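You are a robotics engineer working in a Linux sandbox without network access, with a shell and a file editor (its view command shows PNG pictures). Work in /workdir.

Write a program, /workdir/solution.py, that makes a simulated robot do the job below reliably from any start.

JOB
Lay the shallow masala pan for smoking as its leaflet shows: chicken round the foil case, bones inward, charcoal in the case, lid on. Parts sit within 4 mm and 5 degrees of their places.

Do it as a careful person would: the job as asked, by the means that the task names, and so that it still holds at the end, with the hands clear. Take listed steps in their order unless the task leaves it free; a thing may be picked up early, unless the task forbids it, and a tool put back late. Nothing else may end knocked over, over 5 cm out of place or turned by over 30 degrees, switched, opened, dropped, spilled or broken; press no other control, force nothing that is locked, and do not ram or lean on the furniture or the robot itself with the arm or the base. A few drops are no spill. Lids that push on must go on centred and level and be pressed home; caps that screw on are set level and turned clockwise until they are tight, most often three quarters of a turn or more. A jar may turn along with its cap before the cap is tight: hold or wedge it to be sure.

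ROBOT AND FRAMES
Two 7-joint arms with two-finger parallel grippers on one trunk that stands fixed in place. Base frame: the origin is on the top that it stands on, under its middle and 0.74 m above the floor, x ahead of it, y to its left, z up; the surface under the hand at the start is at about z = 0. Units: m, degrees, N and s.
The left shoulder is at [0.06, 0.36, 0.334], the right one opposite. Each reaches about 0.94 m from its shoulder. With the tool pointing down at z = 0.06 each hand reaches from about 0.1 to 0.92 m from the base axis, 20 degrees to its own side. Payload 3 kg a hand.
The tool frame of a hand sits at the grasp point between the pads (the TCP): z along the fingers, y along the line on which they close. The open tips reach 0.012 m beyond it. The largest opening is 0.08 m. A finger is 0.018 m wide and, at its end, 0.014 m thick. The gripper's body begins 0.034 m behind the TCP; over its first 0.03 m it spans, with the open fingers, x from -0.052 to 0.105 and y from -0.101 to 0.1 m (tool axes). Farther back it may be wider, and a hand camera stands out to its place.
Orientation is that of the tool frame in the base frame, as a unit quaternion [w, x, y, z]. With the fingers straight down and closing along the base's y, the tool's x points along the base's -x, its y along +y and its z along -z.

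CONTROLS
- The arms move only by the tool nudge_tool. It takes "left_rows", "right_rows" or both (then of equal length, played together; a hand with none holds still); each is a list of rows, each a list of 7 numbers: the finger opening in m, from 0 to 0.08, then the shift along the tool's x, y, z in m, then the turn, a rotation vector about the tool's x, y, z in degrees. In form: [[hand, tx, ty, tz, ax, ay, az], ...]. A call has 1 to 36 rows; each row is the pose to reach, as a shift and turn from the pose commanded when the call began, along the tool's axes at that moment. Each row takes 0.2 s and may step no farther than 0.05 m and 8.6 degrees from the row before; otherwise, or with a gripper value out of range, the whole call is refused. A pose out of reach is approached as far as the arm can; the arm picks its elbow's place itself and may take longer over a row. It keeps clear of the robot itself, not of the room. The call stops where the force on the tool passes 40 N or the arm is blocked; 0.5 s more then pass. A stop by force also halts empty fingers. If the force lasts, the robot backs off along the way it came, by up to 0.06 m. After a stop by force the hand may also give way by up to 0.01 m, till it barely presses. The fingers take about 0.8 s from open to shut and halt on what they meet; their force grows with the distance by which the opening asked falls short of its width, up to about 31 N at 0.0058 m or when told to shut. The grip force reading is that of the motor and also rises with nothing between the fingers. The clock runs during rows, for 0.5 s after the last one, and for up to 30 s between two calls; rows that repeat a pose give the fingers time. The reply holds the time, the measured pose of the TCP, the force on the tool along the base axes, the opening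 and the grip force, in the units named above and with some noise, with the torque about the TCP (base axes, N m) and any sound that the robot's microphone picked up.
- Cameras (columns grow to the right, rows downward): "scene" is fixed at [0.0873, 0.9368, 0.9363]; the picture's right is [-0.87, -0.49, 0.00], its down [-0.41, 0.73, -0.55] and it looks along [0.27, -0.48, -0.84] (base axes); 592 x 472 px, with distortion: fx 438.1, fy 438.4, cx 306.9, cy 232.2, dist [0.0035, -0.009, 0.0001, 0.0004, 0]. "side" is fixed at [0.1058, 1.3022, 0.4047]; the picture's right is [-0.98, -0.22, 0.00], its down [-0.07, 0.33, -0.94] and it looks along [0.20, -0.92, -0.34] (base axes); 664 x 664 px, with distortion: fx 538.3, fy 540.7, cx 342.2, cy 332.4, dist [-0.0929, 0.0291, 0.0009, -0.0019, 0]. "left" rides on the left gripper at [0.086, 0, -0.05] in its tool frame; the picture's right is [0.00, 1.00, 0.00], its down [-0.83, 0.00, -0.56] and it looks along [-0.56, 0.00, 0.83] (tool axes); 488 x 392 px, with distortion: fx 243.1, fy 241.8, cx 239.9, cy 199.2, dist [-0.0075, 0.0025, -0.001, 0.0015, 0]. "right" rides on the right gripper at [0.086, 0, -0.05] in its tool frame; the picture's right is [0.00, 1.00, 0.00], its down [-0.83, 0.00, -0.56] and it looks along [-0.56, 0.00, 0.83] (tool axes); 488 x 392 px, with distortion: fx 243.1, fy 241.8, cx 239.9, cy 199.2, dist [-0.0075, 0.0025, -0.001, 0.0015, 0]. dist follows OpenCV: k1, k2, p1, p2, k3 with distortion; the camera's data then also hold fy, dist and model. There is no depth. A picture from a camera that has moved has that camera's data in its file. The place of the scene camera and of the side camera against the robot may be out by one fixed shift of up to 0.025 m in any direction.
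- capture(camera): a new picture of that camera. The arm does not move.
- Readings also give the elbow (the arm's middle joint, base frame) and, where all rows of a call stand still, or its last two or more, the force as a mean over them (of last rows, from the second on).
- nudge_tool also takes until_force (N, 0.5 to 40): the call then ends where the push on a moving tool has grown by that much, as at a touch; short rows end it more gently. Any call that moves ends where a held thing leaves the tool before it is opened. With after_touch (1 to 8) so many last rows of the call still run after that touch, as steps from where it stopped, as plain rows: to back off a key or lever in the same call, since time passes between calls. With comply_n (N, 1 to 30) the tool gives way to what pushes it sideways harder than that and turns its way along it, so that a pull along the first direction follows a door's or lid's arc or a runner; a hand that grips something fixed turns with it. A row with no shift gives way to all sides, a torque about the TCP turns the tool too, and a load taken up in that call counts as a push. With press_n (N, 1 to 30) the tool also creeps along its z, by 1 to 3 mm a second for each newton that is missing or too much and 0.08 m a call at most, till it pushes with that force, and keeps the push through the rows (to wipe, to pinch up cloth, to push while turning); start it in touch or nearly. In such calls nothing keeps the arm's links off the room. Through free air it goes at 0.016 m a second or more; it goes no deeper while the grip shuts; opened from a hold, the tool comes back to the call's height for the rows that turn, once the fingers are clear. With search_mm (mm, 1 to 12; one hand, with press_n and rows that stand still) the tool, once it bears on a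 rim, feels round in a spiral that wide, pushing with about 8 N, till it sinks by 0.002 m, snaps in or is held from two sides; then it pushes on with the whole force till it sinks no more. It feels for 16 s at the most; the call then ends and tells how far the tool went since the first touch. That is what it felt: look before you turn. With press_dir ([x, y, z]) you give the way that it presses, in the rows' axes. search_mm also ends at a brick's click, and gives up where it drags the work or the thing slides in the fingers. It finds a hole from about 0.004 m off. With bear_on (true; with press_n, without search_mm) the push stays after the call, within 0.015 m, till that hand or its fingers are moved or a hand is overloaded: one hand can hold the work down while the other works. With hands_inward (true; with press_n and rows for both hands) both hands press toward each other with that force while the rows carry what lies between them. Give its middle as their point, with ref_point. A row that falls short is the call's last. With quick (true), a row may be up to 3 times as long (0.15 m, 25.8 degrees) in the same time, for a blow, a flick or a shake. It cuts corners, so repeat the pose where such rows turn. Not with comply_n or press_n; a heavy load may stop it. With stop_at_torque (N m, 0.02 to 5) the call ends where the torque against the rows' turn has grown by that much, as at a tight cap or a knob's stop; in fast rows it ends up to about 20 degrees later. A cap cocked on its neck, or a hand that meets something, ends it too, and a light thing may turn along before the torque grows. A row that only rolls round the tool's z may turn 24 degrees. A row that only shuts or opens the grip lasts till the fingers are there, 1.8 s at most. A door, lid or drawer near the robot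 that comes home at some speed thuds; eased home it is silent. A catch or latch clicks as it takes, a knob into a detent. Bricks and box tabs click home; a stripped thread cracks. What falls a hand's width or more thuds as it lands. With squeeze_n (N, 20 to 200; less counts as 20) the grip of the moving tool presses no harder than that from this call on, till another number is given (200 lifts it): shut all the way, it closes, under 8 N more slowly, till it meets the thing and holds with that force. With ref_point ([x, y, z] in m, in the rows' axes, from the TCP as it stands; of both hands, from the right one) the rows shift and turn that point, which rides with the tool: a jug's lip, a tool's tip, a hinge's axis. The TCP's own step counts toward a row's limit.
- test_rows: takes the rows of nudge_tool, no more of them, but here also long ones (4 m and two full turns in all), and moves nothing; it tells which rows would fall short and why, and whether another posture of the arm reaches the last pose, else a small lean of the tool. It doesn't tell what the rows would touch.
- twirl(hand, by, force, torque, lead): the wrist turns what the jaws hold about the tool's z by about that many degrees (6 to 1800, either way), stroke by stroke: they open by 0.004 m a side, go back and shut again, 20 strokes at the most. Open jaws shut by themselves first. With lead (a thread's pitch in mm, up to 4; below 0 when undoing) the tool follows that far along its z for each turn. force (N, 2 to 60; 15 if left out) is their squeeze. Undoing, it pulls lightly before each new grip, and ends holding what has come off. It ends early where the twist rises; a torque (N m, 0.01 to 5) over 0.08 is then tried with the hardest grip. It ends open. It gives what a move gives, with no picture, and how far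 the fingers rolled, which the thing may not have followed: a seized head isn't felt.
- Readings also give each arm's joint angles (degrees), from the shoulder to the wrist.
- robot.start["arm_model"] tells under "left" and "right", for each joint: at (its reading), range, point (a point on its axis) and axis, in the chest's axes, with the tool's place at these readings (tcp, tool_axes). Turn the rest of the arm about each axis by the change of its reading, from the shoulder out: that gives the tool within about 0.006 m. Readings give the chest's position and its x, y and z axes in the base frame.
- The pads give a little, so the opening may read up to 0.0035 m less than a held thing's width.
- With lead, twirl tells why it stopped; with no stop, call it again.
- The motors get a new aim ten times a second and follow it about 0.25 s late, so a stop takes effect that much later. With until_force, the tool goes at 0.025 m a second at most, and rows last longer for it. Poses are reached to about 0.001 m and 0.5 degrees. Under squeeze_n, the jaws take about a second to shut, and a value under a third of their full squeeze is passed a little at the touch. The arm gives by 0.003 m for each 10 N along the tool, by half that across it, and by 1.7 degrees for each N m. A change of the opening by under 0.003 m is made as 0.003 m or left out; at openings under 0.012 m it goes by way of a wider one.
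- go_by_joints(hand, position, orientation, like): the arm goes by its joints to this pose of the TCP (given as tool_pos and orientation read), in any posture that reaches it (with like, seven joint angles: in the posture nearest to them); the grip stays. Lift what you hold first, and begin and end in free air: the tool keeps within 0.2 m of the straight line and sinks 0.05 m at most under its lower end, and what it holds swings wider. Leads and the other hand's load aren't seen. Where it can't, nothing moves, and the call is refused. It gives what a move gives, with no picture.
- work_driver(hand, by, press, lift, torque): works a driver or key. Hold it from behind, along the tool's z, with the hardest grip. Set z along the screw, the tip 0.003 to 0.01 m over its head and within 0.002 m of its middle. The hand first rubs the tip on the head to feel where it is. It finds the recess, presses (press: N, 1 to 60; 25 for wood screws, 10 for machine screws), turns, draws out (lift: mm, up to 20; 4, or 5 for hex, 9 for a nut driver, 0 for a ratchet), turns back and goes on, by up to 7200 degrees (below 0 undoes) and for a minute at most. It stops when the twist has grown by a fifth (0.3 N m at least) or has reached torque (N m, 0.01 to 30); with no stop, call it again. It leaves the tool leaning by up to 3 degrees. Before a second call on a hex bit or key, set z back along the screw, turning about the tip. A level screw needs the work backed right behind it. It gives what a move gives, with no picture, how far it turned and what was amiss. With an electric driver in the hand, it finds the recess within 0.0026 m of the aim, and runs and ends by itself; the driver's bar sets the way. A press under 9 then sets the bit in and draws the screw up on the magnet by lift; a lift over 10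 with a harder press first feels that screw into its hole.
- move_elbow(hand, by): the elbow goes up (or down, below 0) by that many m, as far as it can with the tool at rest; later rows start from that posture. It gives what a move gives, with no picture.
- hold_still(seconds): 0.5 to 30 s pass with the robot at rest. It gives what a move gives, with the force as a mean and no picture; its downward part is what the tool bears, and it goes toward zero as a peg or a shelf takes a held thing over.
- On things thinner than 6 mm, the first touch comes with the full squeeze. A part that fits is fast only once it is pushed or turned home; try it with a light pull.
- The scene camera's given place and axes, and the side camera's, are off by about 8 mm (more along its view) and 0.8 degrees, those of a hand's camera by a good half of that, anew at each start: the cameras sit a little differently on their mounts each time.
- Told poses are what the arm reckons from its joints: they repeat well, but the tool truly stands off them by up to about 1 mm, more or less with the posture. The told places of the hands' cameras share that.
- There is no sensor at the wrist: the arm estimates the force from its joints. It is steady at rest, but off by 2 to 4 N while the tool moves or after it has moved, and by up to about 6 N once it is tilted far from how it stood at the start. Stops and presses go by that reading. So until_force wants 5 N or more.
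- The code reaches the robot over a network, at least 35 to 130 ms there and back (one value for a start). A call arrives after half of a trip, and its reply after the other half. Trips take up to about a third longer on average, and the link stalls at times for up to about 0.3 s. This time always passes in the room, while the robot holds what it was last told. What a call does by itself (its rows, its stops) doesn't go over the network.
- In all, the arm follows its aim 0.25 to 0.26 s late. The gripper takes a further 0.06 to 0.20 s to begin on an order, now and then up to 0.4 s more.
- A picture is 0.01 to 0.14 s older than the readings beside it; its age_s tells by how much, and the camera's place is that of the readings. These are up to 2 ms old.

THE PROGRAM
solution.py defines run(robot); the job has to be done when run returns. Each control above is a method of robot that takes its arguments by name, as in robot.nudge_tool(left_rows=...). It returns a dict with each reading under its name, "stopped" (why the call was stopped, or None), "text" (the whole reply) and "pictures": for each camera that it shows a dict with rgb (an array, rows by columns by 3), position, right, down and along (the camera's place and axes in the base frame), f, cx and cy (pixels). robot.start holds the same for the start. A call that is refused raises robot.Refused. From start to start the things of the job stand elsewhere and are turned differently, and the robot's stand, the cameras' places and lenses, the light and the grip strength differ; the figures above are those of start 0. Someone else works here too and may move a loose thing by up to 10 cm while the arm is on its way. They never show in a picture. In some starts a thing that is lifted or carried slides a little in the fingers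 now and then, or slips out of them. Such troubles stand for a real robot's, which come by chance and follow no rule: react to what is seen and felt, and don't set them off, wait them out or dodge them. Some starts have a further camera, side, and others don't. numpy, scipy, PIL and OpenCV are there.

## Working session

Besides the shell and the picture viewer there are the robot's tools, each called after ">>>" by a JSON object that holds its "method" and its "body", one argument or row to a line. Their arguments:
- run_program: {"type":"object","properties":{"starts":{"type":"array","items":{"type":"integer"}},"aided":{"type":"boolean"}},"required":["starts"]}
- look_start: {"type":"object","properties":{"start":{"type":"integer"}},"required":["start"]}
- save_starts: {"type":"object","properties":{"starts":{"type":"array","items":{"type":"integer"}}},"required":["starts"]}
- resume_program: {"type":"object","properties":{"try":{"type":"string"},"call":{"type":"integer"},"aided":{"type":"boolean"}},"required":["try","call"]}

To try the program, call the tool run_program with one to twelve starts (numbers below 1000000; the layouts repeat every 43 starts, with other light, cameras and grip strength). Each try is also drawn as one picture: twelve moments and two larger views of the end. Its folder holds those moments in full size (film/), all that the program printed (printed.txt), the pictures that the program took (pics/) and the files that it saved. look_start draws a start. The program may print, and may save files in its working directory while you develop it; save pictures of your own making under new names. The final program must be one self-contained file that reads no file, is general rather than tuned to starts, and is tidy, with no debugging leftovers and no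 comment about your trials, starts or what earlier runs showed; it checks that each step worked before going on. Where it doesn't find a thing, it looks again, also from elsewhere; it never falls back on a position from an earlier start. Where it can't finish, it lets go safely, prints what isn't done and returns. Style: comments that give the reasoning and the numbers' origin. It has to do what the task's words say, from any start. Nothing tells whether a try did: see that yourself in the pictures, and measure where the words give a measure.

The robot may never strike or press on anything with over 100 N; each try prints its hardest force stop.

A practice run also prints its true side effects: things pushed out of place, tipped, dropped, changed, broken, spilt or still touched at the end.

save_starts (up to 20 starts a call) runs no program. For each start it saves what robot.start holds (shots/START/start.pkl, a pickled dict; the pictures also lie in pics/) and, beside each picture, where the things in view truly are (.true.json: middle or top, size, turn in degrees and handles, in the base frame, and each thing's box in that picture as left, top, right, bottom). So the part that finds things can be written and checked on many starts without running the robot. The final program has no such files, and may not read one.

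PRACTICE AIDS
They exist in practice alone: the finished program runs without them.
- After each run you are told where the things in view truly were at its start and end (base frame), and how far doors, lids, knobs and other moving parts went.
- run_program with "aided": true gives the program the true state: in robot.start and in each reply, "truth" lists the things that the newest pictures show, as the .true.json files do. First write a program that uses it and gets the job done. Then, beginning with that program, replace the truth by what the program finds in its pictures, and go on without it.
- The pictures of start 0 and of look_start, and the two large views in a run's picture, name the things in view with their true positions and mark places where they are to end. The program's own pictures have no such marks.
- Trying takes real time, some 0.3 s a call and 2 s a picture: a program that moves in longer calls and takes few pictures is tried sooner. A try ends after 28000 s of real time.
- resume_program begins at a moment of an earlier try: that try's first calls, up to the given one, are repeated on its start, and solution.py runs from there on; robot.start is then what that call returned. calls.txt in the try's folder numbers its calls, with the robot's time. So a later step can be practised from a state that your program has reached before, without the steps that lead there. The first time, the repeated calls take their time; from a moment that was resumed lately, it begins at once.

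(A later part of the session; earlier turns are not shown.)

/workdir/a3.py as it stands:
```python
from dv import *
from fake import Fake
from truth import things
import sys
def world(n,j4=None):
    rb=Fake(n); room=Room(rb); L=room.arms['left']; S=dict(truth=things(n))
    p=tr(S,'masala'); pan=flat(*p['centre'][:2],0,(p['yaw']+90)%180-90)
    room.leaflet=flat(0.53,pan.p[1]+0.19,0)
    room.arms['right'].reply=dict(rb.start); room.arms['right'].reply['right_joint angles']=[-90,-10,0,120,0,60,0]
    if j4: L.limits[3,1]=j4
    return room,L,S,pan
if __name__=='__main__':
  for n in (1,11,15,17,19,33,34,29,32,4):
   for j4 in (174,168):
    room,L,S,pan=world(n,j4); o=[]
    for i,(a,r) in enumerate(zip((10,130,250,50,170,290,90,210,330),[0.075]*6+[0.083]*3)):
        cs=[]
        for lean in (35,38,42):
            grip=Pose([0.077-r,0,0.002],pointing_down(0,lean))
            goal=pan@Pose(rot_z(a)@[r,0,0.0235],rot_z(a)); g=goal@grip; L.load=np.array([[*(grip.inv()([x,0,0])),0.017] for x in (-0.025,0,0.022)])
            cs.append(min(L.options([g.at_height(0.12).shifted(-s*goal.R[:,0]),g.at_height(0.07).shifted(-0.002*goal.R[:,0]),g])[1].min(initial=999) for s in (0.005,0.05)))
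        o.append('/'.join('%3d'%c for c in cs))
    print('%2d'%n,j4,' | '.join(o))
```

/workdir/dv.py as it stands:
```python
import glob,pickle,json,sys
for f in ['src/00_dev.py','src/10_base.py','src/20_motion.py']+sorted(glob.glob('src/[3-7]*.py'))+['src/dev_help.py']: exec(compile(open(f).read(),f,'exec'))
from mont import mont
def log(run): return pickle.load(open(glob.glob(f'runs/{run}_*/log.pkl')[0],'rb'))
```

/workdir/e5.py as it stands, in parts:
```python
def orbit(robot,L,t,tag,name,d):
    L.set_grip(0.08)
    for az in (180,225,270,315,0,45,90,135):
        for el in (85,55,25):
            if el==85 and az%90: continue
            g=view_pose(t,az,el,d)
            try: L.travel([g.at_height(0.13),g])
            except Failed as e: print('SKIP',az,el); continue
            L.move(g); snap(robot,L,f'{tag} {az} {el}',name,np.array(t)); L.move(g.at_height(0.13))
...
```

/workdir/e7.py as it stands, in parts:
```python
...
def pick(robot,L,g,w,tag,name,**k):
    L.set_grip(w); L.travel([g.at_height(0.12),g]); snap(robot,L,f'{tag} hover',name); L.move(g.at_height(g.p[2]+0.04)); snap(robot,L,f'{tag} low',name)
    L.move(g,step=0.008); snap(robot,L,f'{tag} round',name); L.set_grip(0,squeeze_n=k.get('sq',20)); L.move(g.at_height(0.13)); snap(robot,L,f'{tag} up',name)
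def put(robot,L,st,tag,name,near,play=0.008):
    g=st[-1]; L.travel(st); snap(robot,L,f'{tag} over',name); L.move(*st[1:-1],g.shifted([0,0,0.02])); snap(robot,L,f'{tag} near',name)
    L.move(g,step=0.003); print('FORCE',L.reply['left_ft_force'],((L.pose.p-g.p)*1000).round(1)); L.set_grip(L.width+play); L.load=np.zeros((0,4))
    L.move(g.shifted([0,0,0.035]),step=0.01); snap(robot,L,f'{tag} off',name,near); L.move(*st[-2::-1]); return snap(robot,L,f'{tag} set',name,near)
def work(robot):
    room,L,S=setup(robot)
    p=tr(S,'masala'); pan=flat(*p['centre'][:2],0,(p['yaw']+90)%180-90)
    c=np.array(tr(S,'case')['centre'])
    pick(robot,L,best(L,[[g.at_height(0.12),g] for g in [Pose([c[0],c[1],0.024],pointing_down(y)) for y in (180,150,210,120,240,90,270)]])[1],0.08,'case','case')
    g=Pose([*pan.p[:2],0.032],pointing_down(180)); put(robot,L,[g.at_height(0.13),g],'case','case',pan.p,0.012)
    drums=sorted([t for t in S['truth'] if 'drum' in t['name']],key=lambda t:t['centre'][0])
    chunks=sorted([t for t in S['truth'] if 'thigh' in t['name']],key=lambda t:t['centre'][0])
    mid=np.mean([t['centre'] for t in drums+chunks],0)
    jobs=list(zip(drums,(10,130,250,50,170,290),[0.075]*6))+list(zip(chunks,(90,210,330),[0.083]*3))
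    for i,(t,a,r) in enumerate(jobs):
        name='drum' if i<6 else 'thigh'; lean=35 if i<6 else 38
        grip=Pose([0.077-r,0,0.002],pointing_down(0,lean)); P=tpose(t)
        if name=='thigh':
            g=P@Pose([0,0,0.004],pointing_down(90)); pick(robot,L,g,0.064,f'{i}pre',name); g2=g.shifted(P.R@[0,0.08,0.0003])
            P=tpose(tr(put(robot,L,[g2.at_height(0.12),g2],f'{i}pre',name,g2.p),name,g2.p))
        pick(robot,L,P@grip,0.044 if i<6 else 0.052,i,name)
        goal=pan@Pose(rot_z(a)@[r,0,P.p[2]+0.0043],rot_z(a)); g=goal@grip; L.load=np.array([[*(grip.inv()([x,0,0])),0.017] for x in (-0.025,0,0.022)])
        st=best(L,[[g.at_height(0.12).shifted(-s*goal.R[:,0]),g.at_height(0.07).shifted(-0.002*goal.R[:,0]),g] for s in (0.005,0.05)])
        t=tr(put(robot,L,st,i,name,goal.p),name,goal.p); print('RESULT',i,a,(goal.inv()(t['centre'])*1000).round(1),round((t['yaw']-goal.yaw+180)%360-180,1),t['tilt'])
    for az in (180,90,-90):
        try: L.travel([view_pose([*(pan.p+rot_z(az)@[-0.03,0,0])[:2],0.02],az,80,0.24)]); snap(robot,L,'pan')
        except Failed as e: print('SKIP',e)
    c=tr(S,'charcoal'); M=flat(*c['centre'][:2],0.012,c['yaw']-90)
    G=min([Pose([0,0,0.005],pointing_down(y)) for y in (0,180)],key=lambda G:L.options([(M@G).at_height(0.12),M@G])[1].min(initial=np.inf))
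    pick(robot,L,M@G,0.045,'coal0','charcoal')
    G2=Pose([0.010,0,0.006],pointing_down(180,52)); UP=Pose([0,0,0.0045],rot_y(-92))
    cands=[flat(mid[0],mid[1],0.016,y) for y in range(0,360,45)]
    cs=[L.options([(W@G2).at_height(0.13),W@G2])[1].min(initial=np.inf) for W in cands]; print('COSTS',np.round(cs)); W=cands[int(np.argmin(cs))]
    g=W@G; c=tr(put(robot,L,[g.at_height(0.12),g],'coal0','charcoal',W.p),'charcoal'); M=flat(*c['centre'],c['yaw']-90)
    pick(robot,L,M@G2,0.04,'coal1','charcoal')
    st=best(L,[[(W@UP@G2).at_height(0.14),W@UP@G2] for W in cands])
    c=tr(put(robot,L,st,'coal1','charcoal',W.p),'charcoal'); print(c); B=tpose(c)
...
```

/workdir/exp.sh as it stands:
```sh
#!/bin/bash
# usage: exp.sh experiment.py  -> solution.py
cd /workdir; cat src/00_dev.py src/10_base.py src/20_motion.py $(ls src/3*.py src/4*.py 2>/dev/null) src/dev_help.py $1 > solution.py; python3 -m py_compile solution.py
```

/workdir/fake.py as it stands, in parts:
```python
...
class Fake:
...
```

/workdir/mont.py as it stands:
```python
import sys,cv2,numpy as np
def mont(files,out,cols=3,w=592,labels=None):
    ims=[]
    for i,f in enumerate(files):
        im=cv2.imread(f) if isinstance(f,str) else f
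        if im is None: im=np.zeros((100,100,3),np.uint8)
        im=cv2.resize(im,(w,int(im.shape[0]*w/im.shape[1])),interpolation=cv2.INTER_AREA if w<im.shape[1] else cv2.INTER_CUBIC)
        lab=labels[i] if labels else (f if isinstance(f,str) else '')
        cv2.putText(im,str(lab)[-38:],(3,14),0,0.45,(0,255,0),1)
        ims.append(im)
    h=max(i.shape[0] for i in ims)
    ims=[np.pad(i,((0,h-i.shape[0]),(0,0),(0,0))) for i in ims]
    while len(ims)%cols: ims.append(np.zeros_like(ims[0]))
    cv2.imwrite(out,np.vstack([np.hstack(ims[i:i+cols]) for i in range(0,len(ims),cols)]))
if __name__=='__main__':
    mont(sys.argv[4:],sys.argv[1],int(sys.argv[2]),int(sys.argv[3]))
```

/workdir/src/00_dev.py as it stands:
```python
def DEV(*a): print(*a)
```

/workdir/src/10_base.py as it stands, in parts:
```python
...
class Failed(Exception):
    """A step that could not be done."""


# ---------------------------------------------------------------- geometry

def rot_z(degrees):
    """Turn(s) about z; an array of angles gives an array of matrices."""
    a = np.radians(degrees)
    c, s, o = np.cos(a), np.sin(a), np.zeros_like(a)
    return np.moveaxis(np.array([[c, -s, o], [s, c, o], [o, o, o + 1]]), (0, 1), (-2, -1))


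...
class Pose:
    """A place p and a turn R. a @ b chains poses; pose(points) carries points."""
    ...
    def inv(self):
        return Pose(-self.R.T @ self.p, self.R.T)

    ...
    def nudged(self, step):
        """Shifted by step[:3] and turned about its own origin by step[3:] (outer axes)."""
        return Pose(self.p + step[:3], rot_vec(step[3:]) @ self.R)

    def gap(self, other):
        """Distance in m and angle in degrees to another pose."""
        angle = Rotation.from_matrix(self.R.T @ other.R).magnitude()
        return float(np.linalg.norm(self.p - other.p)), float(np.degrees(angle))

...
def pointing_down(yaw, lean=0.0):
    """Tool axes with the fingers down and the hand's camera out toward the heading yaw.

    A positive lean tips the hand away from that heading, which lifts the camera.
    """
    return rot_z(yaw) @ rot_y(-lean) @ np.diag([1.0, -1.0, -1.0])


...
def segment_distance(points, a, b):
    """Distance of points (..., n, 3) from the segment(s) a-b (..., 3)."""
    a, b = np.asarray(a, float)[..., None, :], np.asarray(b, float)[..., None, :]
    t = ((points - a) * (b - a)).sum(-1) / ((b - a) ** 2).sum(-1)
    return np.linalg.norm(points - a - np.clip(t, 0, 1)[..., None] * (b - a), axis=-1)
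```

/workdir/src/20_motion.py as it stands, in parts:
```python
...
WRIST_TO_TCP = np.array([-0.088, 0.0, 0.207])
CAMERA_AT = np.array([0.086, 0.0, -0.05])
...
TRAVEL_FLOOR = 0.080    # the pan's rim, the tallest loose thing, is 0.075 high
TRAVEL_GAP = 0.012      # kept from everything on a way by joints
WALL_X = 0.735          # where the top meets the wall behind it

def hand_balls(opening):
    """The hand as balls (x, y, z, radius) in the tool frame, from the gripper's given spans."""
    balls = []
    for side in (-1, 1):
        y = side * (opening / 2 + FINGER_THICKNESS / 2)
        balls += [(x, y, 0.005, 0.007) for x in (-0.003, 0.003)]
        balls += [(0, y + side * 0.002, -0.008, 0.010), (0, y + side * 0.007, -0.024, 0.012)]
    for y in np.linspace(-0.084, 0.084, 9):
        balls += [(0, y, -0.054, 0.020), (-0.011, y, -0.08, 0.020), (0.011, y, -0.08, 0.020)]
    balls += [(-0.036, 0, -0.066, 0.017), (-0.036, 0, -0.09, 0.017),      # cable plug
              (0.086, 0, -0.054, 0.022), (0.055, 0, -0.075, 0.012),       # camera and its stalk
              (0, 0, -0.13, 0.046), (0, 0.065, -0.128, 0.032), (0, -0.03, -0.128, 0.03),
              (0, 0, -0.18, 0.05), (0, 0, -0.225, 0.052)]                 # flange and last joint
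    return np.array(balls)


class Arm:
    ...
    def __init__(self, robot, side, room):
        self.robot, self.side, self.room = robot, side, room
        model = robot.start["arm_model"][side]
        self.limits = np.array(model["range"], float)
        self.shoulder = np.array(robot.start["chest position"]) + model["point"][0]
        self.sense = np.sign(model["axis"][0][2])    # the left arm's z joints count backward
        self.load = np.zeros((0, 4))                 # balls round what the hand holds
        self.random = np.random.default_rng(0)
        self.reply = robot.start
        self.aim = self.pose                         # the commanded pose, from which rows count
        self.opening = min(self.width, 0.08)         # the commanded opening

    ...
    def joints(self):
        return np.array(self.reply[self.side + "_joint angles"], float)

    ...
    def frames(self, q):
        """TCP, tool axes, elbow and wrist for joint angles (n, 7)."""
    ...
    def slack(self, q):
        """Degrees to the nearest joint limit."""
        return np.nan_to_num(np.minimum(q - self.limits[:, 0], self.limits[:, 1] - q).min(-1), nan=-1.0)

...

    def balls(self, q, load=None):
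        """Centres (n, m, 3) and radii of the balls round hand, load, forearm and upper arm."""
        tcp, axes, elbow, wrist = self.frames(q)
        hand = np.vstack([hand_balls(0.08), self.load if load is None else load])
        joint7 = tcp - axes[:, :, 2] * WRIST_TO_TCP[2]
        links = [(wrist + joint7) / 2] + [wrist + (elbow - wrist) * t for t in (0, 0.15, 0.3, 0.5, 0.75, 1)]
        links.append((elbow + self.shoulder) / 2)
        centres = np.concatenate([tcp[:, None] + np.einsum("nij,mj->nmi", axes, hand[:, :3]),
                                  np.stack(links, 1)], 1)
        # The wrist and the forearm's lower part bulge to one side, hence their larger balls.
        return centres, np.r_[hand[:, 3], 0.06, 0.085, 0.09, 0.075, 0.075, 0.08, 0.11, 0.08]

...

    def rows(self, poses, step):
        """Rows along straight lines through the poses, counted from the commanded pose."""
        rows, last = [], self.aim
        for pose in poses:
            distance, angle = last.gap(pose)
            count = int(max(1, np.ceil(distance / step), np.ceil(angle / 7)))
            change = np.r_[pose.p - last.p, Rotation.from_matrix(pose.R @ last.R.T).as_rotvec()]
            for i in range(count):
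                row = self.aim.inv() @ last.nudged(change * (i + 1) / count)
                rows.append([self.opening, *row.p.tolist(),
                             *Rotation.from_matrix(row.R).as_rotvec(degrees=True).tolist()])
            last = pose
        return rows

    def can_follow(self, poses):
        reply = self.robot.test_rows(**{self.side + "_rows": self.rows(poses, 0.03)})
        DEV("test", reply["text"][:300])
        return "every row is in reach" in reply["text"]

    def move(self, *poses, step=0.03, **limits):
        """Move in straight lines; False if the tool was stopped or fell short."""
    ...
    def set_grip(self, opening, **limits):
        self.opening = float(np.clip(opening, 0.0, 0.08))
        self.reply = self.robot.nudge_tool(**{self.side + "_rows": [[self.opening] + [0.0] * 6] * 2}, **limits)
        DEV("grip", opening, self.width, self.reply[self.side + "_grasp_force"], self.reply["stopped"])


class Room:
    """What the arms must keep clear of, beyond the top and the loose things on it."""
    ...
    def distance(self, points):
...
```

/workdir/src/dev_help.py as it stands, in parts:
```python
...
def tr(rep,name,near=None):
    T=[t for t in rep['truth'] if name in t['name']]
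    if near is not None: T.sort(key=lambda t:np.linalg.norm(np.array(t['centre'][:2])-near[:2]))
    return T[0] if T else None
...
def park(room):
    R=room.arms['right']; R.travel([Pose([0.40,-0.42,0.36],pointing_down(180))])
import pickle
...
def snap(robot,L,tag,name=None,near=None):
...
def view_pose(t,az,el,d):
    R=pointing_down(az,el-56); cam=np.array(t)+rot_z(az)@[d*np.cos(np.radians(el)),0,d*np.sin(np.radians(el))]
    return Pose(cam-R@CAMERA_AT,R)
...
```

View /workdir/v/a.png

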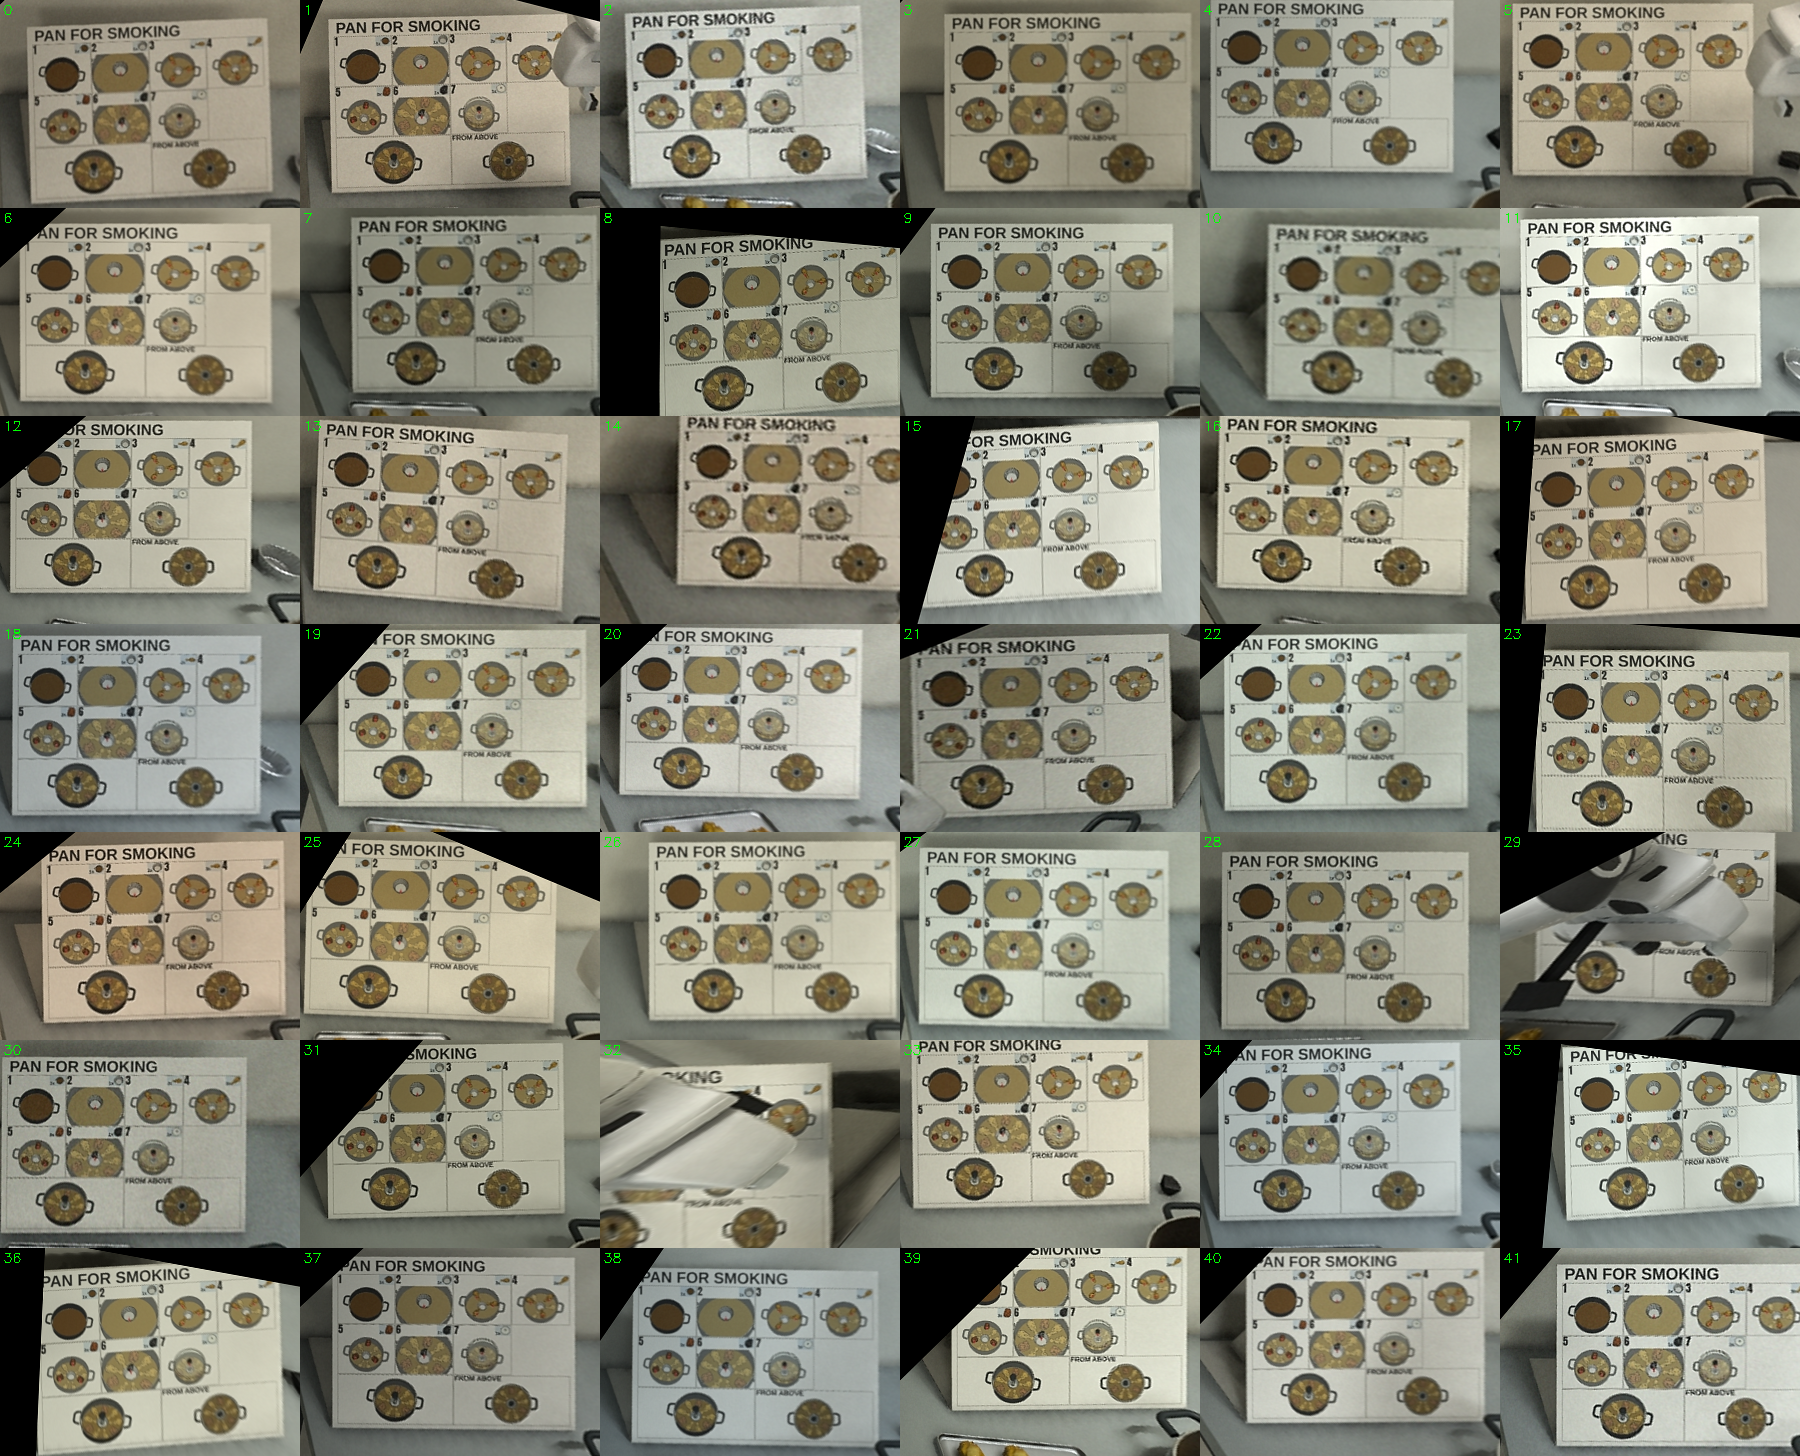

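```bash
cd /workdir; python3 - <<'E'
s=open('src/20_motion.py').read()

s=s.replace('''    balls += [(-0.036, 0, -0.066, 0.017), (-0.036, 0, -0.09, 0.017),      # cable plug
''','''    balls += [(-0.036, 0, -0.066, 0.017), (-0.036, 0, -0.09, 0.017),      # cable plug
              (-0.047, 0, -0.051, 0.007),
''')

a=s.index('    def balls(self, q, load=None):'); b=s.index('    def rows(self, poses, step):')
new='''    def balls(self, q, hand):
        """Centres (n, m, 3) and radii of the hand's balls and of those round forearm and upper arm."""
        tcp, axes, elbow, wrist = self.frames(q)
        joint7 = tcp - axes[:, :, 2] * WRIST_TO_TCP[2]
        links = [(wrist + joint7) / 2] + [wrist + (elbow - wrist) * t for t in (0, 0.15, 0.3, 0.5, 0.75, 1)]
        links.append((elbow + self.shoulder) / 2)
        centres = np.concatenate([tcp[:, None] + np.einsum("nij,mj->nmi", axes, hand[:, :3]),
                                  np.stack(links, 1)], 1)
        # The wrist and the forearm's lower part bulge to one side, hence their larger balls.
        return centres, np.r_[hand[:, 3], 0.06, 0.085, 0.09, 0.075, 0.075, 0.08, 0.11, 0.08]

    def clearance(self, q, load=None, floor=TRAVEL_FLOOR):
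        """The least gap of each posture to the room, the other arm and this arm itself."""
        hand = np.vstack([self.load if load is None else load, hand_balls(0.08)])
        centres, radii = self.balls(q, hand)
        gaps = np.minimum(self.room.distance(centres), centres[..., 2] - floor) - radii
        other = self.room.arms["right" if self.side == "left" else "left"]
        theirs, their_radii = other.balls(other.joints[None], hand_balls(0.08))
        big = their_radii > 0.019
        apart = np.linalg.norm(centres[:, :, None] - theirs[0, big], axis=-1) - their_radii[big]
        gaps = np.minimum(gaps, apart.min(-1) - radii - 0.02)
        gaps = np.minimum(gaps, segment_distance(centres, other.shoulder * [1, 1, 0], other.shoulder) - 0.13 - radii)

        # Against itself only the hand and the wrist count: the joint limits part the rest.
        outer, outer_radii = centres[:, :-6], radii[:-6]
        cross = rot_z(self.sense * q[:, 0]) @ np.array([0, 0.065, 0])
        foot = self.shoulder * [1, 1, 0.1]
        _, _, elbow, wrist = self.frames(q)
        own = np.minimum.reduce([
            segment_distance(outer, self.shoulder * [1, 1, 0], self.shoulder) - 0.075,
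            segment_distance(outer, foot - [0.01, 0, 0], foot - [0.08, 0, 0]) - 0.10,
            segment_distance(outer, self.shoulder - cross, self.shoulder + cross) - 0.07,
            segment_distance(outer, np.broadcast_to(self.shoulder, elbow.shape), elbow) - 0.07]) - outer_radii
        palm = len(hand) - 2
        folded = segment_distance(centres[:, :palm], elbow, wrist + (elbow - wrist) * 0.2) - 0.07 - radii[:palm]
        return np.minimum.reduce([gaps.min(1), own.min(1), folded.min(1)])

    # -- planning

    def options(self, stroke, load=None):
        """Postures at stroke[0] from which the arm can follow the stroke's poses, with their costs.

        Near its own column the arm has little slack, and no one posture reaches all of
        the pan; so each stroke gets the posture that keeps farthest from the limits.
        """
        poses = [stroke[0]]
        for a, b in zip(stroke, stroke[1:]):
            poses += a.toward(b, int(np.ceil(a.gap(b)[0] / 0.03 + 1e-6)))
        after = None
        for i, pose in reversed(list(enumerate(poses))):
            q = self.postures(pose)
            q = q[self.slack(q) > 1.5]
            if len(q) and i == 0:
                q = q[self.clearance(q, load) > TRAVEL_GAP]
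            elif len(q):
                q = q[self.clearance(q, NO_LOAD, floor=-1.0) > 0.002]
            # Slack beyond 15 degrees gains nothing; an elbow swung far to the side is awkward.
            cost = 12 * np.maximum(0, 15 - self.slack(q)) + 2 * np.maximum(0, np.abs(q[:, 1]) - 55)
            if after is not None:
                swing = np.abs(q[:, None] - after[0]).max(-1)
                onward = np.maximum(after[1], cost[:, None]) + np.where(swing < 22, swing ** 2 / 10, np.inf)
                cost = onward.min(1, initial=np.inf)
            after = q[np.isfinite(cost)], cost[np.isfinite(cost)]
        return after

    def effort(self, stroke, load=None):
        """How awkward a stroke is at best; infinite if the arm can't do it."""
        return self.options(stroke, load)[1].min(initial=np.inf)

    def way_is_free(self, a, b, gap):
        q = np.linspace(a, b, int(np.abs(b - a).max() / 2.5) + 2)
        if self.clearance(q[::4]).min() < gap or self.clearance(q).min() < gap:
            return False
        # What is carried stays within 55 degrees of hanging straight down.
        return not len(self.load) or self.frames(q)[1][:, 2, 2].max() < -np.cos(np.radians(55))

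    def plan(self, goal):
        """A free way in joint space: two random trees grown toward each other, then shortened."""
        start = self.joints
        gap = min(TRAVEL_GAP, self.clearance(np.array([start, goal])).min() - 0.002)
        way = [start, goal] if self.way_is_free(start, goal, gap) else None
        trees = [[[start]], [[goal]]]
        for turn in range(0 if way else 600):
            sample = start + (goal - start) * self.random.random() + self.random.normal(0, 12 + turn / 8, 7)
            sample = np.clip(sample, self.limits[:, 0] + 10, self.limits[:, 1] - 10)
            if self.clearance(sample[None])[0] < TRAVEL_GAP:
                continue
            joined = []
            for tree in trees:
                branch = min(tree, key=lambda b: np.abs(b[-1] - sample).sum())
                if self.way_is_free(branch[-1], sample, gap):
                    tree.append(branch + [sample])
                    joined.append(branch)
            if len(joined) == 2:
                way = joined[0] + [sample] + joined[1][::-1]
                break
        i = 0
        while way and i + 2 < len(way):
            if self.way_is_free(way[i], way[i + 2], gap):
                del way[i + 1]
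            else:
                i += 1
        return way

    # -- moving

    def travel(self, stroke, then=None):
        """Go by joints to stroke[0], in a posture fit for the stroke (and near to those in then)."""
        postures, cost = self.options(stroke)
        if then is not None and len(postures) and len(then[0]):
            cost = cost + (0.7 * np.abs(postures[:, None] - then[0]).sum(-1) + then[1]).min(1)
        for _ in range(8):
            if not np.isfinite(cost).any():
                break
            goal = postures[np.argmin(cost + 0.35 * np.abs(postures - self.joints).sum(1))]
            alike = np.abs(postures - goal).max(1) < 30
            way = self.plan(goal)
            if way and not self.follow(way):
                cost[alike] += 40
                continue
            if way and self.move(stroke[0]) and (len(stroke) == 1 or self.can_follow(stroke[1:])):
                return
            cost[alike] = np.inf
        raise OutOfReach("the %s arm finds no way to %s" % (self.side, stroke[-1].p.round(3)))

    def follow(self, way):
        """Follow a way in joint space; False if the arm has left it.

        go_by_joints picks its own way on a long move, so it is led in short legs. Where it
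        refuses a leg, rows take the hand along the same line and the arm places the elbow.
        """
        legs = [way[0]]
        for a, b in zip(way, way[1:]):
            legs += list(np.linspace(a, b, int(np.ceil(np.abs(b - a).max() / 35 + 1e-6)) + 1)[1:])
        for a, b in zip(legs, legs[1:]):
            if np.abs(self.joints - a).max() > 25:
                return False
            poses = [Pose(p, R) for p, R in zip(*self.frames(np.linspace(a, b, 4)[1:])[:2])]
            x, y, z, w = Rotation.from_matrix(poses[-1].R).as_quat().tolist()
            try:
                self.reply = self.robot.go_by_joints(hand=self.side, position=poses[-1].p.tolist(),
                                                     orientation=[w, x, y, z], like=b.tolist())
                self.aim = self.pose
                DEV("leg", b.round(), (self.joints - b).round(), self.reply["stopped"], self.reply["clock"])
            except self.robot.Refused:
                DEV("REFUSED", self.joints.round().tolist(), b.round().tolist())
                if not self.move(*poses):
                    return False
            if self.reply["stopped"]:
                return False
        return True

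'''
s=s[:a]+new+s[b:]
a=s.index('            count = int(max(1, np.ceil(distance / step)'); b=s.index('                rows.append([self.opening')
s=s[:a]+'''            for between in last.toward(pose, int(max(1, np.ceil(distance / step), np.ceil(angle / 7)))):
                row = self.aim.inv() @ between
'''+s[b:]
s=s.replace("self.load = np.zeros((0, 4))                 #","self.load = NO_LOAD                          #")
s=s.replace("WALL_X = 0.735 ","NO_LOAD = np.zeros((0, 4))\nWALL_X = 0.735 ")
open('src/20_motion.py','w').write(s)
s=open('src/10_base.py').read()
s=s.replace('''    def gap(self, other):''','''    def toward(self, other, count):
        """So many even steps along the straight way to another pose."""
        change = np.r_[other.p - self.p, Rotation.from_matrix(other.R @ self.R.T).as_rotvec()]
        return [self.nudged(change * (i + 1) / count) for i in range(count)]

    def gap(self, other):''')
s=s.replace('''    """A step that could not be done."""
''','''    """A step that could not be done."""


class OutOfReach(Failed):
    """The arm found no way to a pose."""
''')
open('src/10_base.py','w').write(s)

s=open('src/dev_help.py').read()
s=s.replace("R.travel([Pose([0.40,-0.42,0.36],pointing_down(180))])","R.travel([Pose([0.20,-0.70,0.42],pointing_down(90))])")
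open('src/dev_help.py','w').write(s)

s=open('e7.py').read()
s=s.replace("lean=35 if i<6 else 38","lean=35 if i<6 else 42").replace("grip=Pose([0.077-r,0,0.002]","grip=Pose([0.002 if i<6 else -0.002,0,0.002]")
s=s.replace("snap(robot,L,f'{tag} round',name); L.set_grip(0,squeeze_n=k.get('sq',20));","L.set_grip(0,squeeze_n=k.get('sq',20)); snap(robot,L,f'{tag} shut',name);").replace("; snap(robot,L,f'{tag} up',name)","")
s=s.replace("t=tr(put(robot,L,st,i,name,goal.p),name,goal.p)","t=tr(put(robot,L,st,i,name,goal.p,0.008 if i<6 else 0.006),name,goal.p)")
s=s.replace("    c=np.array(tr(S,'case')['centre'])\n","""    L.set_grip(0.08)
    R=pointing_down(180,22); L.travel([Pose(np.array([0.40,0.30,0.62])-R@CAMERA_AT,R)]); snap(robot,L,'overview')
    for az,el in ((180,60),(90,65),(-90,65),(0,80)):
        try: L.travel([view_pose([*(pan.p+rot_z(az)@[-0.03,0,0])[:2],0.075],az,el,0.25)]); snap(robot,L,f'calib {az}')
        except Failed as e: print('SKIP',e)
    c=np.array(tr(S,'case')['centre'])
""")
s=s.replace("snap(robot,L,'pan')","snap(robot,L,f'pan {az}')")
s=s.replace("G=min([Pose([0,0,0.005],pointing_down(y)) for y in (0,180)]","G=min([Pose([0,0,0.005],pointing_down(y,l)) for y in (0,180) for l in (0,15,-15)]")
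open('e7.py','w').write(s)
E
./exp.sh e7.py; cat > a5.py <<'E'
from a3 import *
for n in (11,15,29):
    rb=Fake(n); room=Room(rb); R=room.arms['right']
    for p,y in (([0.20,-0.70,0.42],90),([0.25,-0.70,0.42],135),([0.3,-0.65,0.45],135)):
        q,c=R.options([Pose(p,pointing_down(y))]); t=c+0.35*np.abs(q-R.joints).sum(1); print(n,p,R.joints,q[t.argmin()].round(),t.min(),len(R.plan(q[t.argmin()])))
E
python3 a5.py
```

```text
11 [0.2, -0.7, 0.42] [39.5 21.9  4.5 93.1 -1.8 65.1 44.4] [-51. -36. -13. 139.  -8.  77.  30.] 85.33653508643758 2
11 [0.25, -0.7, 0.42] [39.5 21.9  4.5 93.1 -1.8 65.1 44.4] [-44. -32. -14. 136.  -7.  75.  -9.] 93.57922579594583 2
11 [0.3, -0.65, 0.45] [39.5 21.9  4.5 93.1 -1.8 65.1 44.4] [-31. -35. -15. 133.  -9.  81.   3.] 87.58312208280392 2
15 [0.2, -0.7, 0.42] [  0.2  16.8  -0.2 102.1   0.   61.2  -0.1] [-64. -35.  -3. 139.  -2.  76.  24.] 68.59163156204582 2
15 [0.25, -0.7, 0.42] [  0.2  16.8  -0.2 102.1   0.   61.2  -0.1] [-44. -32. -14. 136.  -7.  75.  -9.] 59.66422579594585 2
15 [0.3, -0.65, 0.45] [  0.2  16.8  -0.2 102.1   0.   61.2  -0.1] [-38. -34. -10. 133.  -5.  80.   0.] 53.87375920906104 2
29 [0.2, -0.7, 0.42] [ 33.8   5.1   5.3 124.4  -0.5  50.5  39.5] [-51. -36. -13. 139.  -8.  77.  30.] 70.62977559282751 2
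29 [0.25, -0.7, 0.42] [ 33.8   5.1   5.3 124.4  -0.5  50.5  39.5] [-44. -32. -14. 136.  -7.  75.  -9.] 78.87381281286545 2
29 [0.3, -0.65, 0.45] [ 33.8   5.1   5.3 124.4  -0.5  50.5  39.5] [-31. -35. -15. 133.  -9.  81.   3.] 72.88213917065661 2
```

>>> {"method": "run_program", "body": {
  "starts": [11],
  "aided": true
}}

```text
start 11: the program crashed; ended at 438 s after 426 calls; force stops 1, the hardest at 40 N; side effects: none; picture: runs/020_start11/film.png
truly, at the start (base frame, m): shallow masala pan middle [0.3, 0.464, 0.038], turned -1.0 degrees; marinated drumstick middle [0.263, 0.807, 0.019], turned -8.0 degrees; marinated drumstick middle [0.259, 0.739, 0.019], turned -8.0 degrees; marinated thigh chunk middle [0.253, 0.671, 0.02], turned -8.0 degrees; marinated drumstick middle [0.361, 0.8, 0.019], turned -4.0 degrees; marinated drumstick middle [0.356, 0.732, 0.019], turned -4.0 degrees; marinated thigh chunk middle [0.351, 0.664, 0.02], turned -4.0 degrees; marinated drumstick middle [0.459, 0.793, 0.019], turned 0.0 degrees; marinated drumstick middle [0.454, 0.725, 0.019], turned 0.0 degrees; marinated thigh chunk middle [0.449, 0.657, 0.02], turned 0.0 degrees; pleated foil case middle [0.556, 0.354, 0.015], turned 68.0 degrees; charcoal chunk middle [0.659, 0.229, 0.012], turned 151.0 degrees; domed pan lid middle [0.249, 0.154, 0.029], turned 163.0 degrees; green tikka cube middle [0.446, -0.055, 0.026], turned -83.0 degrees; orange tikka cube middle [0.378, -0.055, 0.026], turned -97.0 degrees; green tikka cube middle [0.446, -0.125, 0.026], turned -97.0 degrees
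truly, at the end (base frame, m): shallow masala pan middle [0.3, 0.464, 0.038], turned -1.0 degrees; marinated drumstick middle [0.253, 0.523, 0.023], turned 129.0 degrees; marinated drumstick middle [0.374, 0.475, 0.023], turned 12.0 degrees; marinated thigh chunk middle [0.301, 0.546, 0.024], turned 89.0 degrees; marinated drumstick middle [0.351, 0.52, 0.023], turned 51.0 degrees; marinated drumstick middle [0.273, 0.394, 0.023], turned -111.0 degrees; marinated thigh chunk middle [0.227, 0.424, 0.024], turned -152.0 degrees; marinated drumstick middle [0.325, 0.393, 0.023], turned -71.0 degrees; marinated drumstick middle [0.225, 0.48, 0.023], turned 169.0 degrees; marinated thigh chunk middle [0.37, 0.422, 0.024], turned -30.0 degrees; pleated foil case middle [0.298, 0.464, 0.023], turned 35.0 degrees; charcoal chunk middle [0.659, 0.229, 0.012], turned 151.0 degrees; domed pan lid middle [0.249, 0.154, 0.029], turned 163.0 degrees; steel chicken tray middle [0.355, 0.731, 0.006], turned -94.0 degrees; smoking leaflet middle [0.629, 0.65, 0.133], turned -90.0 degrees; three-armed handle middle [0.337, -0.66, 0.016], turned -90.0 degrees
truly, parts that move: light switch rocker turns from -7 (shut) to 7 (open) degrees: 7 at the start, 7 to 7 on the way, 7 at the end
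 on something outside); the commanded pose is now the measured one
FORCE [0.5, 0.2, -0.2] [ 0.1  0.3 18.3]
grip 0.0426 0.0426 0.0 None
move [0.3694 0.4223 0.0613] [ 0.1  0.1 -0.9] 0.1 [  61.  -60. -129.  156. -142.    6. -148.] [-0.3, 1.5, 0.9] 0.0426 None
SNAP 8 off [0.37, 0.422, 0.024] -30.0 0 [0.008, 0.04] rel [  0.6  -0.1 -36.4] 1.1 w 0.0426
move [0.3651 0.4249 0.12  ] [-0.2 -0.2 -0.6] 0.2 [  56.  -46. -118.  161. -135.   -2. -144.] [-0.7, 1.1, 0.4] 0.0426 None
SNAP 8 set [0.37, 0.422, 0.024] -30.0 0 [0.008, 0.04] rel [  5.8   0.3 -95.4] 1.2 w 0.0426
RESULT 8 330 [-1.4  0.1 -0.3] 1.0 0
leg [  58.  -45. -108.  157. -123.    9. -116.] [ 1.  1. -0. -0. -1. -1.  1.] None 424.5
leg [  60.  -45.  -98.  153. -112.   21.  -87.] [ 0.  1. -0. -0.  0. -1.  1.] None 425.9
leg [  62.  -44.  -88.  149. -100.   33.  -59.] [-0.  1.  0. -0.  0. -0. -0.] None 427.4
leg [ 64. -43. -78. 145. -88.  44. -30.] [-1.  3.  0.  0.  2. -3. -0.] None 428.8
leg [ 66. -42. -68. 141. -77.  56.  -2.] [-2.  4.  1.  0.  2. -3. -1.] None 430.2
leg [ 57. -45. -76. 153. -45.  79.  21.] [-2.  4.  2.  0.  3. -3. -2.] None 431.9
move [0.3466 0.464  0.1757] [0.  0.  0.1] 0.2 [ 55. -41. -75. 153. -43.  76.  18.] [-0.2, -0.3, 0.5] 0.0426 None
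SKIP the left arm finds no way to [0.3   0.417 0.176]
leg [ 39. -49. -76. 158. -41.  70.  50.] [-2.  4.  2.  1.  3. -3. -2.] None 434.1
leg [ 22. -57. -77. 163. -40.  63.  81.] [ 0. -1. -0. -0. -1.  1.  1.] None 435.7
move [0.3    0.5106 0.1757] [-0.1 -0.2  0.1] 0.2 [ 22. -58. -77. 163. -41.  64.  82.] [-0.4, -0.4, 0.1] 0.0426 None
grip 0.045 0.0455 0.1 None
Traceback (most recent call last):
  File "solution.py", line 470, in run
    try: work(robot)
         ~~~~^^^^^^^
  File "solution.py", line 521, in work
    pick(robot,L,M@G,0.045,'coal0','charcoal')
    ~~~~^^^^^^^^^^^^^^^^^^^^^^^^^^^^^^^^^^^^^^
  File "solution.py", line 485, in pick
    L.set_grip(w); L.travel([g.at_height(0.12),g]); snap(robot,L,f'{tag} hover',name); L.move(g.at_height(g.p[2]+0.04)); snap(robot,L,f'{tag} low',name)
                   ~~~~~~~~^^^^^^^^^^^^^^^^^^^^^^^
  File "solution.py", line 329, in travel
    raise OutOfReach("the %s arm finds no way to %s" % (self.side, stroke[-1].p.round(3)))
<run_path>.OutOfReach: the left arm finds no way to [0.659 0.229 0.017]
```

```bash
cd /workdir; grep -E "RESULT|FORCE|REFUSED|COST|SKIP" runs/020_start11/printed.txt; grep -B8 -A3 "outside" runs/020_start11/printed.txt | cut -c1-330; grep -E "SNAP (case|[678] )" runs/020_start11/printed.txt
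```

```text
SKIP the left arm finds no way to [0.255 0.464 0.241]
COST [inf inf  5.  5.  5. inf  5.]
FORCE [-0.3, 1.6, 2.3] [-0.2 -0.2  0.2]
COST [116. 172.]
FORCE [0.3, 1.3, 2.0] [-0.3 -0.3  0.2]
RESULT 0 10 [-1.2 -0.6 -0.3] 3.0 0
COST [196. 195.]
REFUSED [34.0, -30.0, -75.0, 164.0, -52.0, 54.0, 8.0] [36.0, -30.0, -65.0, 171.0, -71.0, 67.0, -18.0]
FORCE [-2.5, 0.1, 2.0] [ 0.5  0.1 -0.4]
RESULT 1 130 [ 0.4 -0.6 -0.3] -0.0 0
COST [103.  89.]
FORCE [-0.7, -0.8, 1.4] [ 0.1 -0.  -0.3]
RESULT 2 250 [ 0.  -0.1 -0.3] 0.0 0
COST [ 66. 140.]
FORCE [0.7, 1.6, 3.5] [ 0.3 -0.7 -0.1]
RESULT 3 50 [ 0.7 -1.8 -0.3] 2.0 0
COST [89. 76.]
FORCE [-0.6, 0.7, -0.3] [-0.7 -0.2  0.7]
RESULT 4 170 [ 0.3  0.4 -0.3] -0.0 0
COST [128. 187.]
FORCE [-2.6, -0.1, 3.4] [0.7 0.2 0.4]
RESULT 5 290 [ 0.3  0.5 -0.3] 0.0 0
FORCE [0.1, 1.9, 1.0] [-0.  -0.2  0.3]
COST [13. 17.]
REFUSED [59.0, -2.0, -103.0, 141.0, -62.0, -7.0, 48.0] [70.0, 7.0, -102.0, 137.0, -96.0, -14.0, 46.0]
FORCE [-1.4, 1.7, 0.8] [-0.6 -1.2  0.3]
RESULT 6 90 [-1.   0.4 -0.3] 0.0 0
FORCE [-0.4, 1.9, 0.2] [-1.1  0.5  0.5]
COST [35. 26.]
FORCE [-1.9, -0.1, 0.9] [-0.2  0.4 -0.2]
RESULT 7 210 [ 0.2 -0.4 -0.3] -1.0 0
FORCE [1.1, 1.1, 0.0] [-1.1  0.8 -0. ]
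COST [21. 27.]
FORCE [0.5, 0.2, -0.2] [ 0.1  0.3 18.3]
RESULT 8 330 [-1.4  0.1 -0.3] 1.0 0
SKIP the left arm finds no way to [0.3   0.417 0.176]
COST [21. 27.]
leg [  54.  -52. -117.  149. -102.    3. -170.] [ 0.  1. -0. -0. -1. -1.  1.] None 414.7
leg [  55.  -46. -118.  161. -133.   -2. -147.] [ 0. -0. -0. -0. -1. -0.  1.] None 416.2
move [0.3651 0.4249 0.12  ] [ 0.2 -0.3  0.3] 0.4 [  55.  -46. -117.  161. -133.   -2. -146.] [1.1, 1.2, 0.3] 0.0366 None
test every row is in reach
SNAP 8 over [0.368, 0.424, 0.118] -31.0 0 [0.102, 0.134] rel [ 2.6  0.9 -2.3] -0.1 w 0.0366
move [0.3694 0.4223 0.0463] [ 0.4  0.4 -0. ] 0.5 [  61.  -63. -130.  155. -144.    8. -148.] [-0.5, 1.6, 0.5] 0.0366 None
SNAP 8 near [0.372, 0.421, 0.044] -31.0 0 [0.028, 0.06] rel [ 2.8 -0.3 -2.3] -0.1 w 0.0366
move [0.3694 0.4223 0.0263] [ 0.1  0.3 18.3] 0.6 [  62.  -63. -131.  155. -144.    8. -148.] [0.5, 0.2, -0.2] 0.0366 stopped in row 3 (left hand): the arm was blocked (forearm on something outside); the commanded pose is now the measured one
FORCE [0.5, 0.2, -0.2] [ 0.1  0.3 18.3]
grip 0.0426 0.0426 0.0 None
move [0.3694 0.4223 0.0613] [ 0.1  0.1 -0.9] 0.1 [  61.  -60. -129.  156. -142.    6. -148.] [-0.3, 1.5, 0.9] 0.0426 None
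SNAP case hover [0.556, 0.354, 0.015] 68.0 0 [0.0, 0.029] rel [  -0.3   -0.5 -105.7] -142.4 w 0.0799
SNAP case low [0.556, 0.354, 0.015] 68.0 0 [0.0, 0.029] rel [ -0.5  -0.6 -48.7] -142.4 w 0.0799
SNAP case shut [0.557, 0.354, 0.015] 68.0 0 [0.0, 0.029] rel [-0.9 -0.  -9.3] -142.4 w 0.062
SNAP case over [0.3, 0.464, 0.121] 38.0 0 [0.106, 0.135] rel [ 0.2  0.1 -9.1] -141.9 w 0.062
SNAP case near [0.3, 0.464, 0.042] 38.0 0 [0.028, 0.057] rel [ 0.1  0.2 -9.7] -142.2 w 0.062
SNAP case off [0.3, 0.464, 0.023] 38.0 0 [0.008, 0.037] rel [  0.2   0.5 -43.7] -142.3 w 0.0739
SNAP case set [0.3, 0.464, 0.023] 38.0 0 [0.008, 0.037] rel [  -0.4    0.3 -107.2] -142.2 w 0.0739
SNAP 6 hover [0.264, 0.751, 0.02] -9.0 0 [0.004, 0.036] rel [  1.8   0.1 -99.8] 0.1 w 0.0531
SNAP 6 low [0.264, 0.751, 0.02] -9.0 0 [0.004, 0.036] rel [  1.4   0.  -41. ] 0.2 w 0.0531
SNAP 6 shut [0.264, 0.752, 0.02] -9.0 0 [0.004, 0.036] rel [ 1.5  0.7 -1.2] 0.2 w 0.037
SNAP 6 over [0.302, 0.542, 0.12] 89.0 1 [0.103, 0.136] rel [ 3.  -0.7 -0.8] -0.3 w 0.037
SNAP 6 near [0.302, 0.547, 0.045] 89.0 1 [0.029, 0.062] rel [ 2.9 -0.4 -1.7] 0.2 w 0.037
SNAP 6 off [0.301, 0.546, 0.024] 89.0 0 [0.008, 0.04] rel [  1.7  -0.5 -37.4] 0.2 w 0.0432
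SNAP 6 set [0.301, 0.546, 0.024] 89.0 0 [0.008, 0.04] rel [  7.2  -0.2 -96.3] 0.2 w 0.0432
SNAP 7 hover [0.356, 0.745, 0.02] -4.0 0 [0.004, 0.036] rel [   2.8    0.2 -100.1] 0.2 w 0.0531
SNAP 7 low [0.356, 0.745, 0.02] -4.0 0 [0.004, 0.036] rel [  2.    0.6 -41.4] 0.3 w 0.0531
SNAP 7 shut [0.356, 0.745, 0.02] -5.0 0 [0.004, 0.036] rel [ 2.3 -0.2 -1.3] -0.8 w 0.037
SNAP 7 over [0.27, 0.448, 0.118] -152.0 0 [0.102, 0.135] rel [ 2.3 -0.6 -1.7] -1.1 w 0.037
SNAP 7 near [0.227, 0.423, 0.045] -152.0 0 [0.029, 0.061] rel [ 2.3  0.2 -1.6] -1.1 w 0.037
SNAP 7 off [0.227, 0.424, 0.024] -152.0 0 [0.008, 0.04] rel [  1.7  -0.5 -37.4] -1.1 w 0.0429
SNAP 7 set [0.227, 0.424, 0.024] -152.0 0 [0.008, 0.04] rel [ 51.9  -0.5 -96.7] -1.0 w 0.0429
SNAP 8 hover [0.448, 0.738, 0.02] -1.0 0 [0.004, 0.036] rel [   2.4   -0.5 -100.1] -0.1 w 0.0528
SNAP 8 low [0.448, 0.738, 0.02] -1.0 0 [0.004, 0.036] rel [  2.4   0.3 -42.3] -0.2 w 0.0528
SNAP 8 shut [0.448, 0.739, 0.02] -1.0 0 [0.004, 0.036] rel [ 2.3  0.5 -2.2] -0.1 w 0.0366
SNAP 8 over [0.368, 0.424, 0.118] -31.0 0 [0.102, 0.134] rel [ 2.6  0.9 -2.3] -0.1 w 0.0366
SNAP 8 near [0.372, 0.421, 0.044] -31.0 0 [0.028, 0.06] rel [ 2.8 -0.3 -2.3] -0.1 w 0.0366
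SNAP 8 off [0.37, 0.422, 0.024] -30.0 0 [0.008, 0.04] rel [  0.6  -0.1 -36.4] 1.1 w 0.0426
SNAP 8 set [0.37, 0.422, 0.024] -30.0 0 [0.008, 0.04] rel [  5.8   0.3 -95.4] 1.2 w 0.0426
```

```bash
cd /workdir; cat > show.py <<'E'
from dv import *
D=dict(log(sys.argv[1])); tags=sys.argv[2:]
def im(t): return cv2.cvtColor(np.asarray(D[t]['pictures']['left']['rgb'],np.uint8),cv2.COLOR_RGB2BGR)
mont([im(t) for t in tags],'v/a.png',3,488,tags)
E
python3 show.py 020 overview "calib 180" "calib -90" "8 over" "8 near" "8 off" "7 near" "pan 180" "pan -90"
```

```text
(no output)
```

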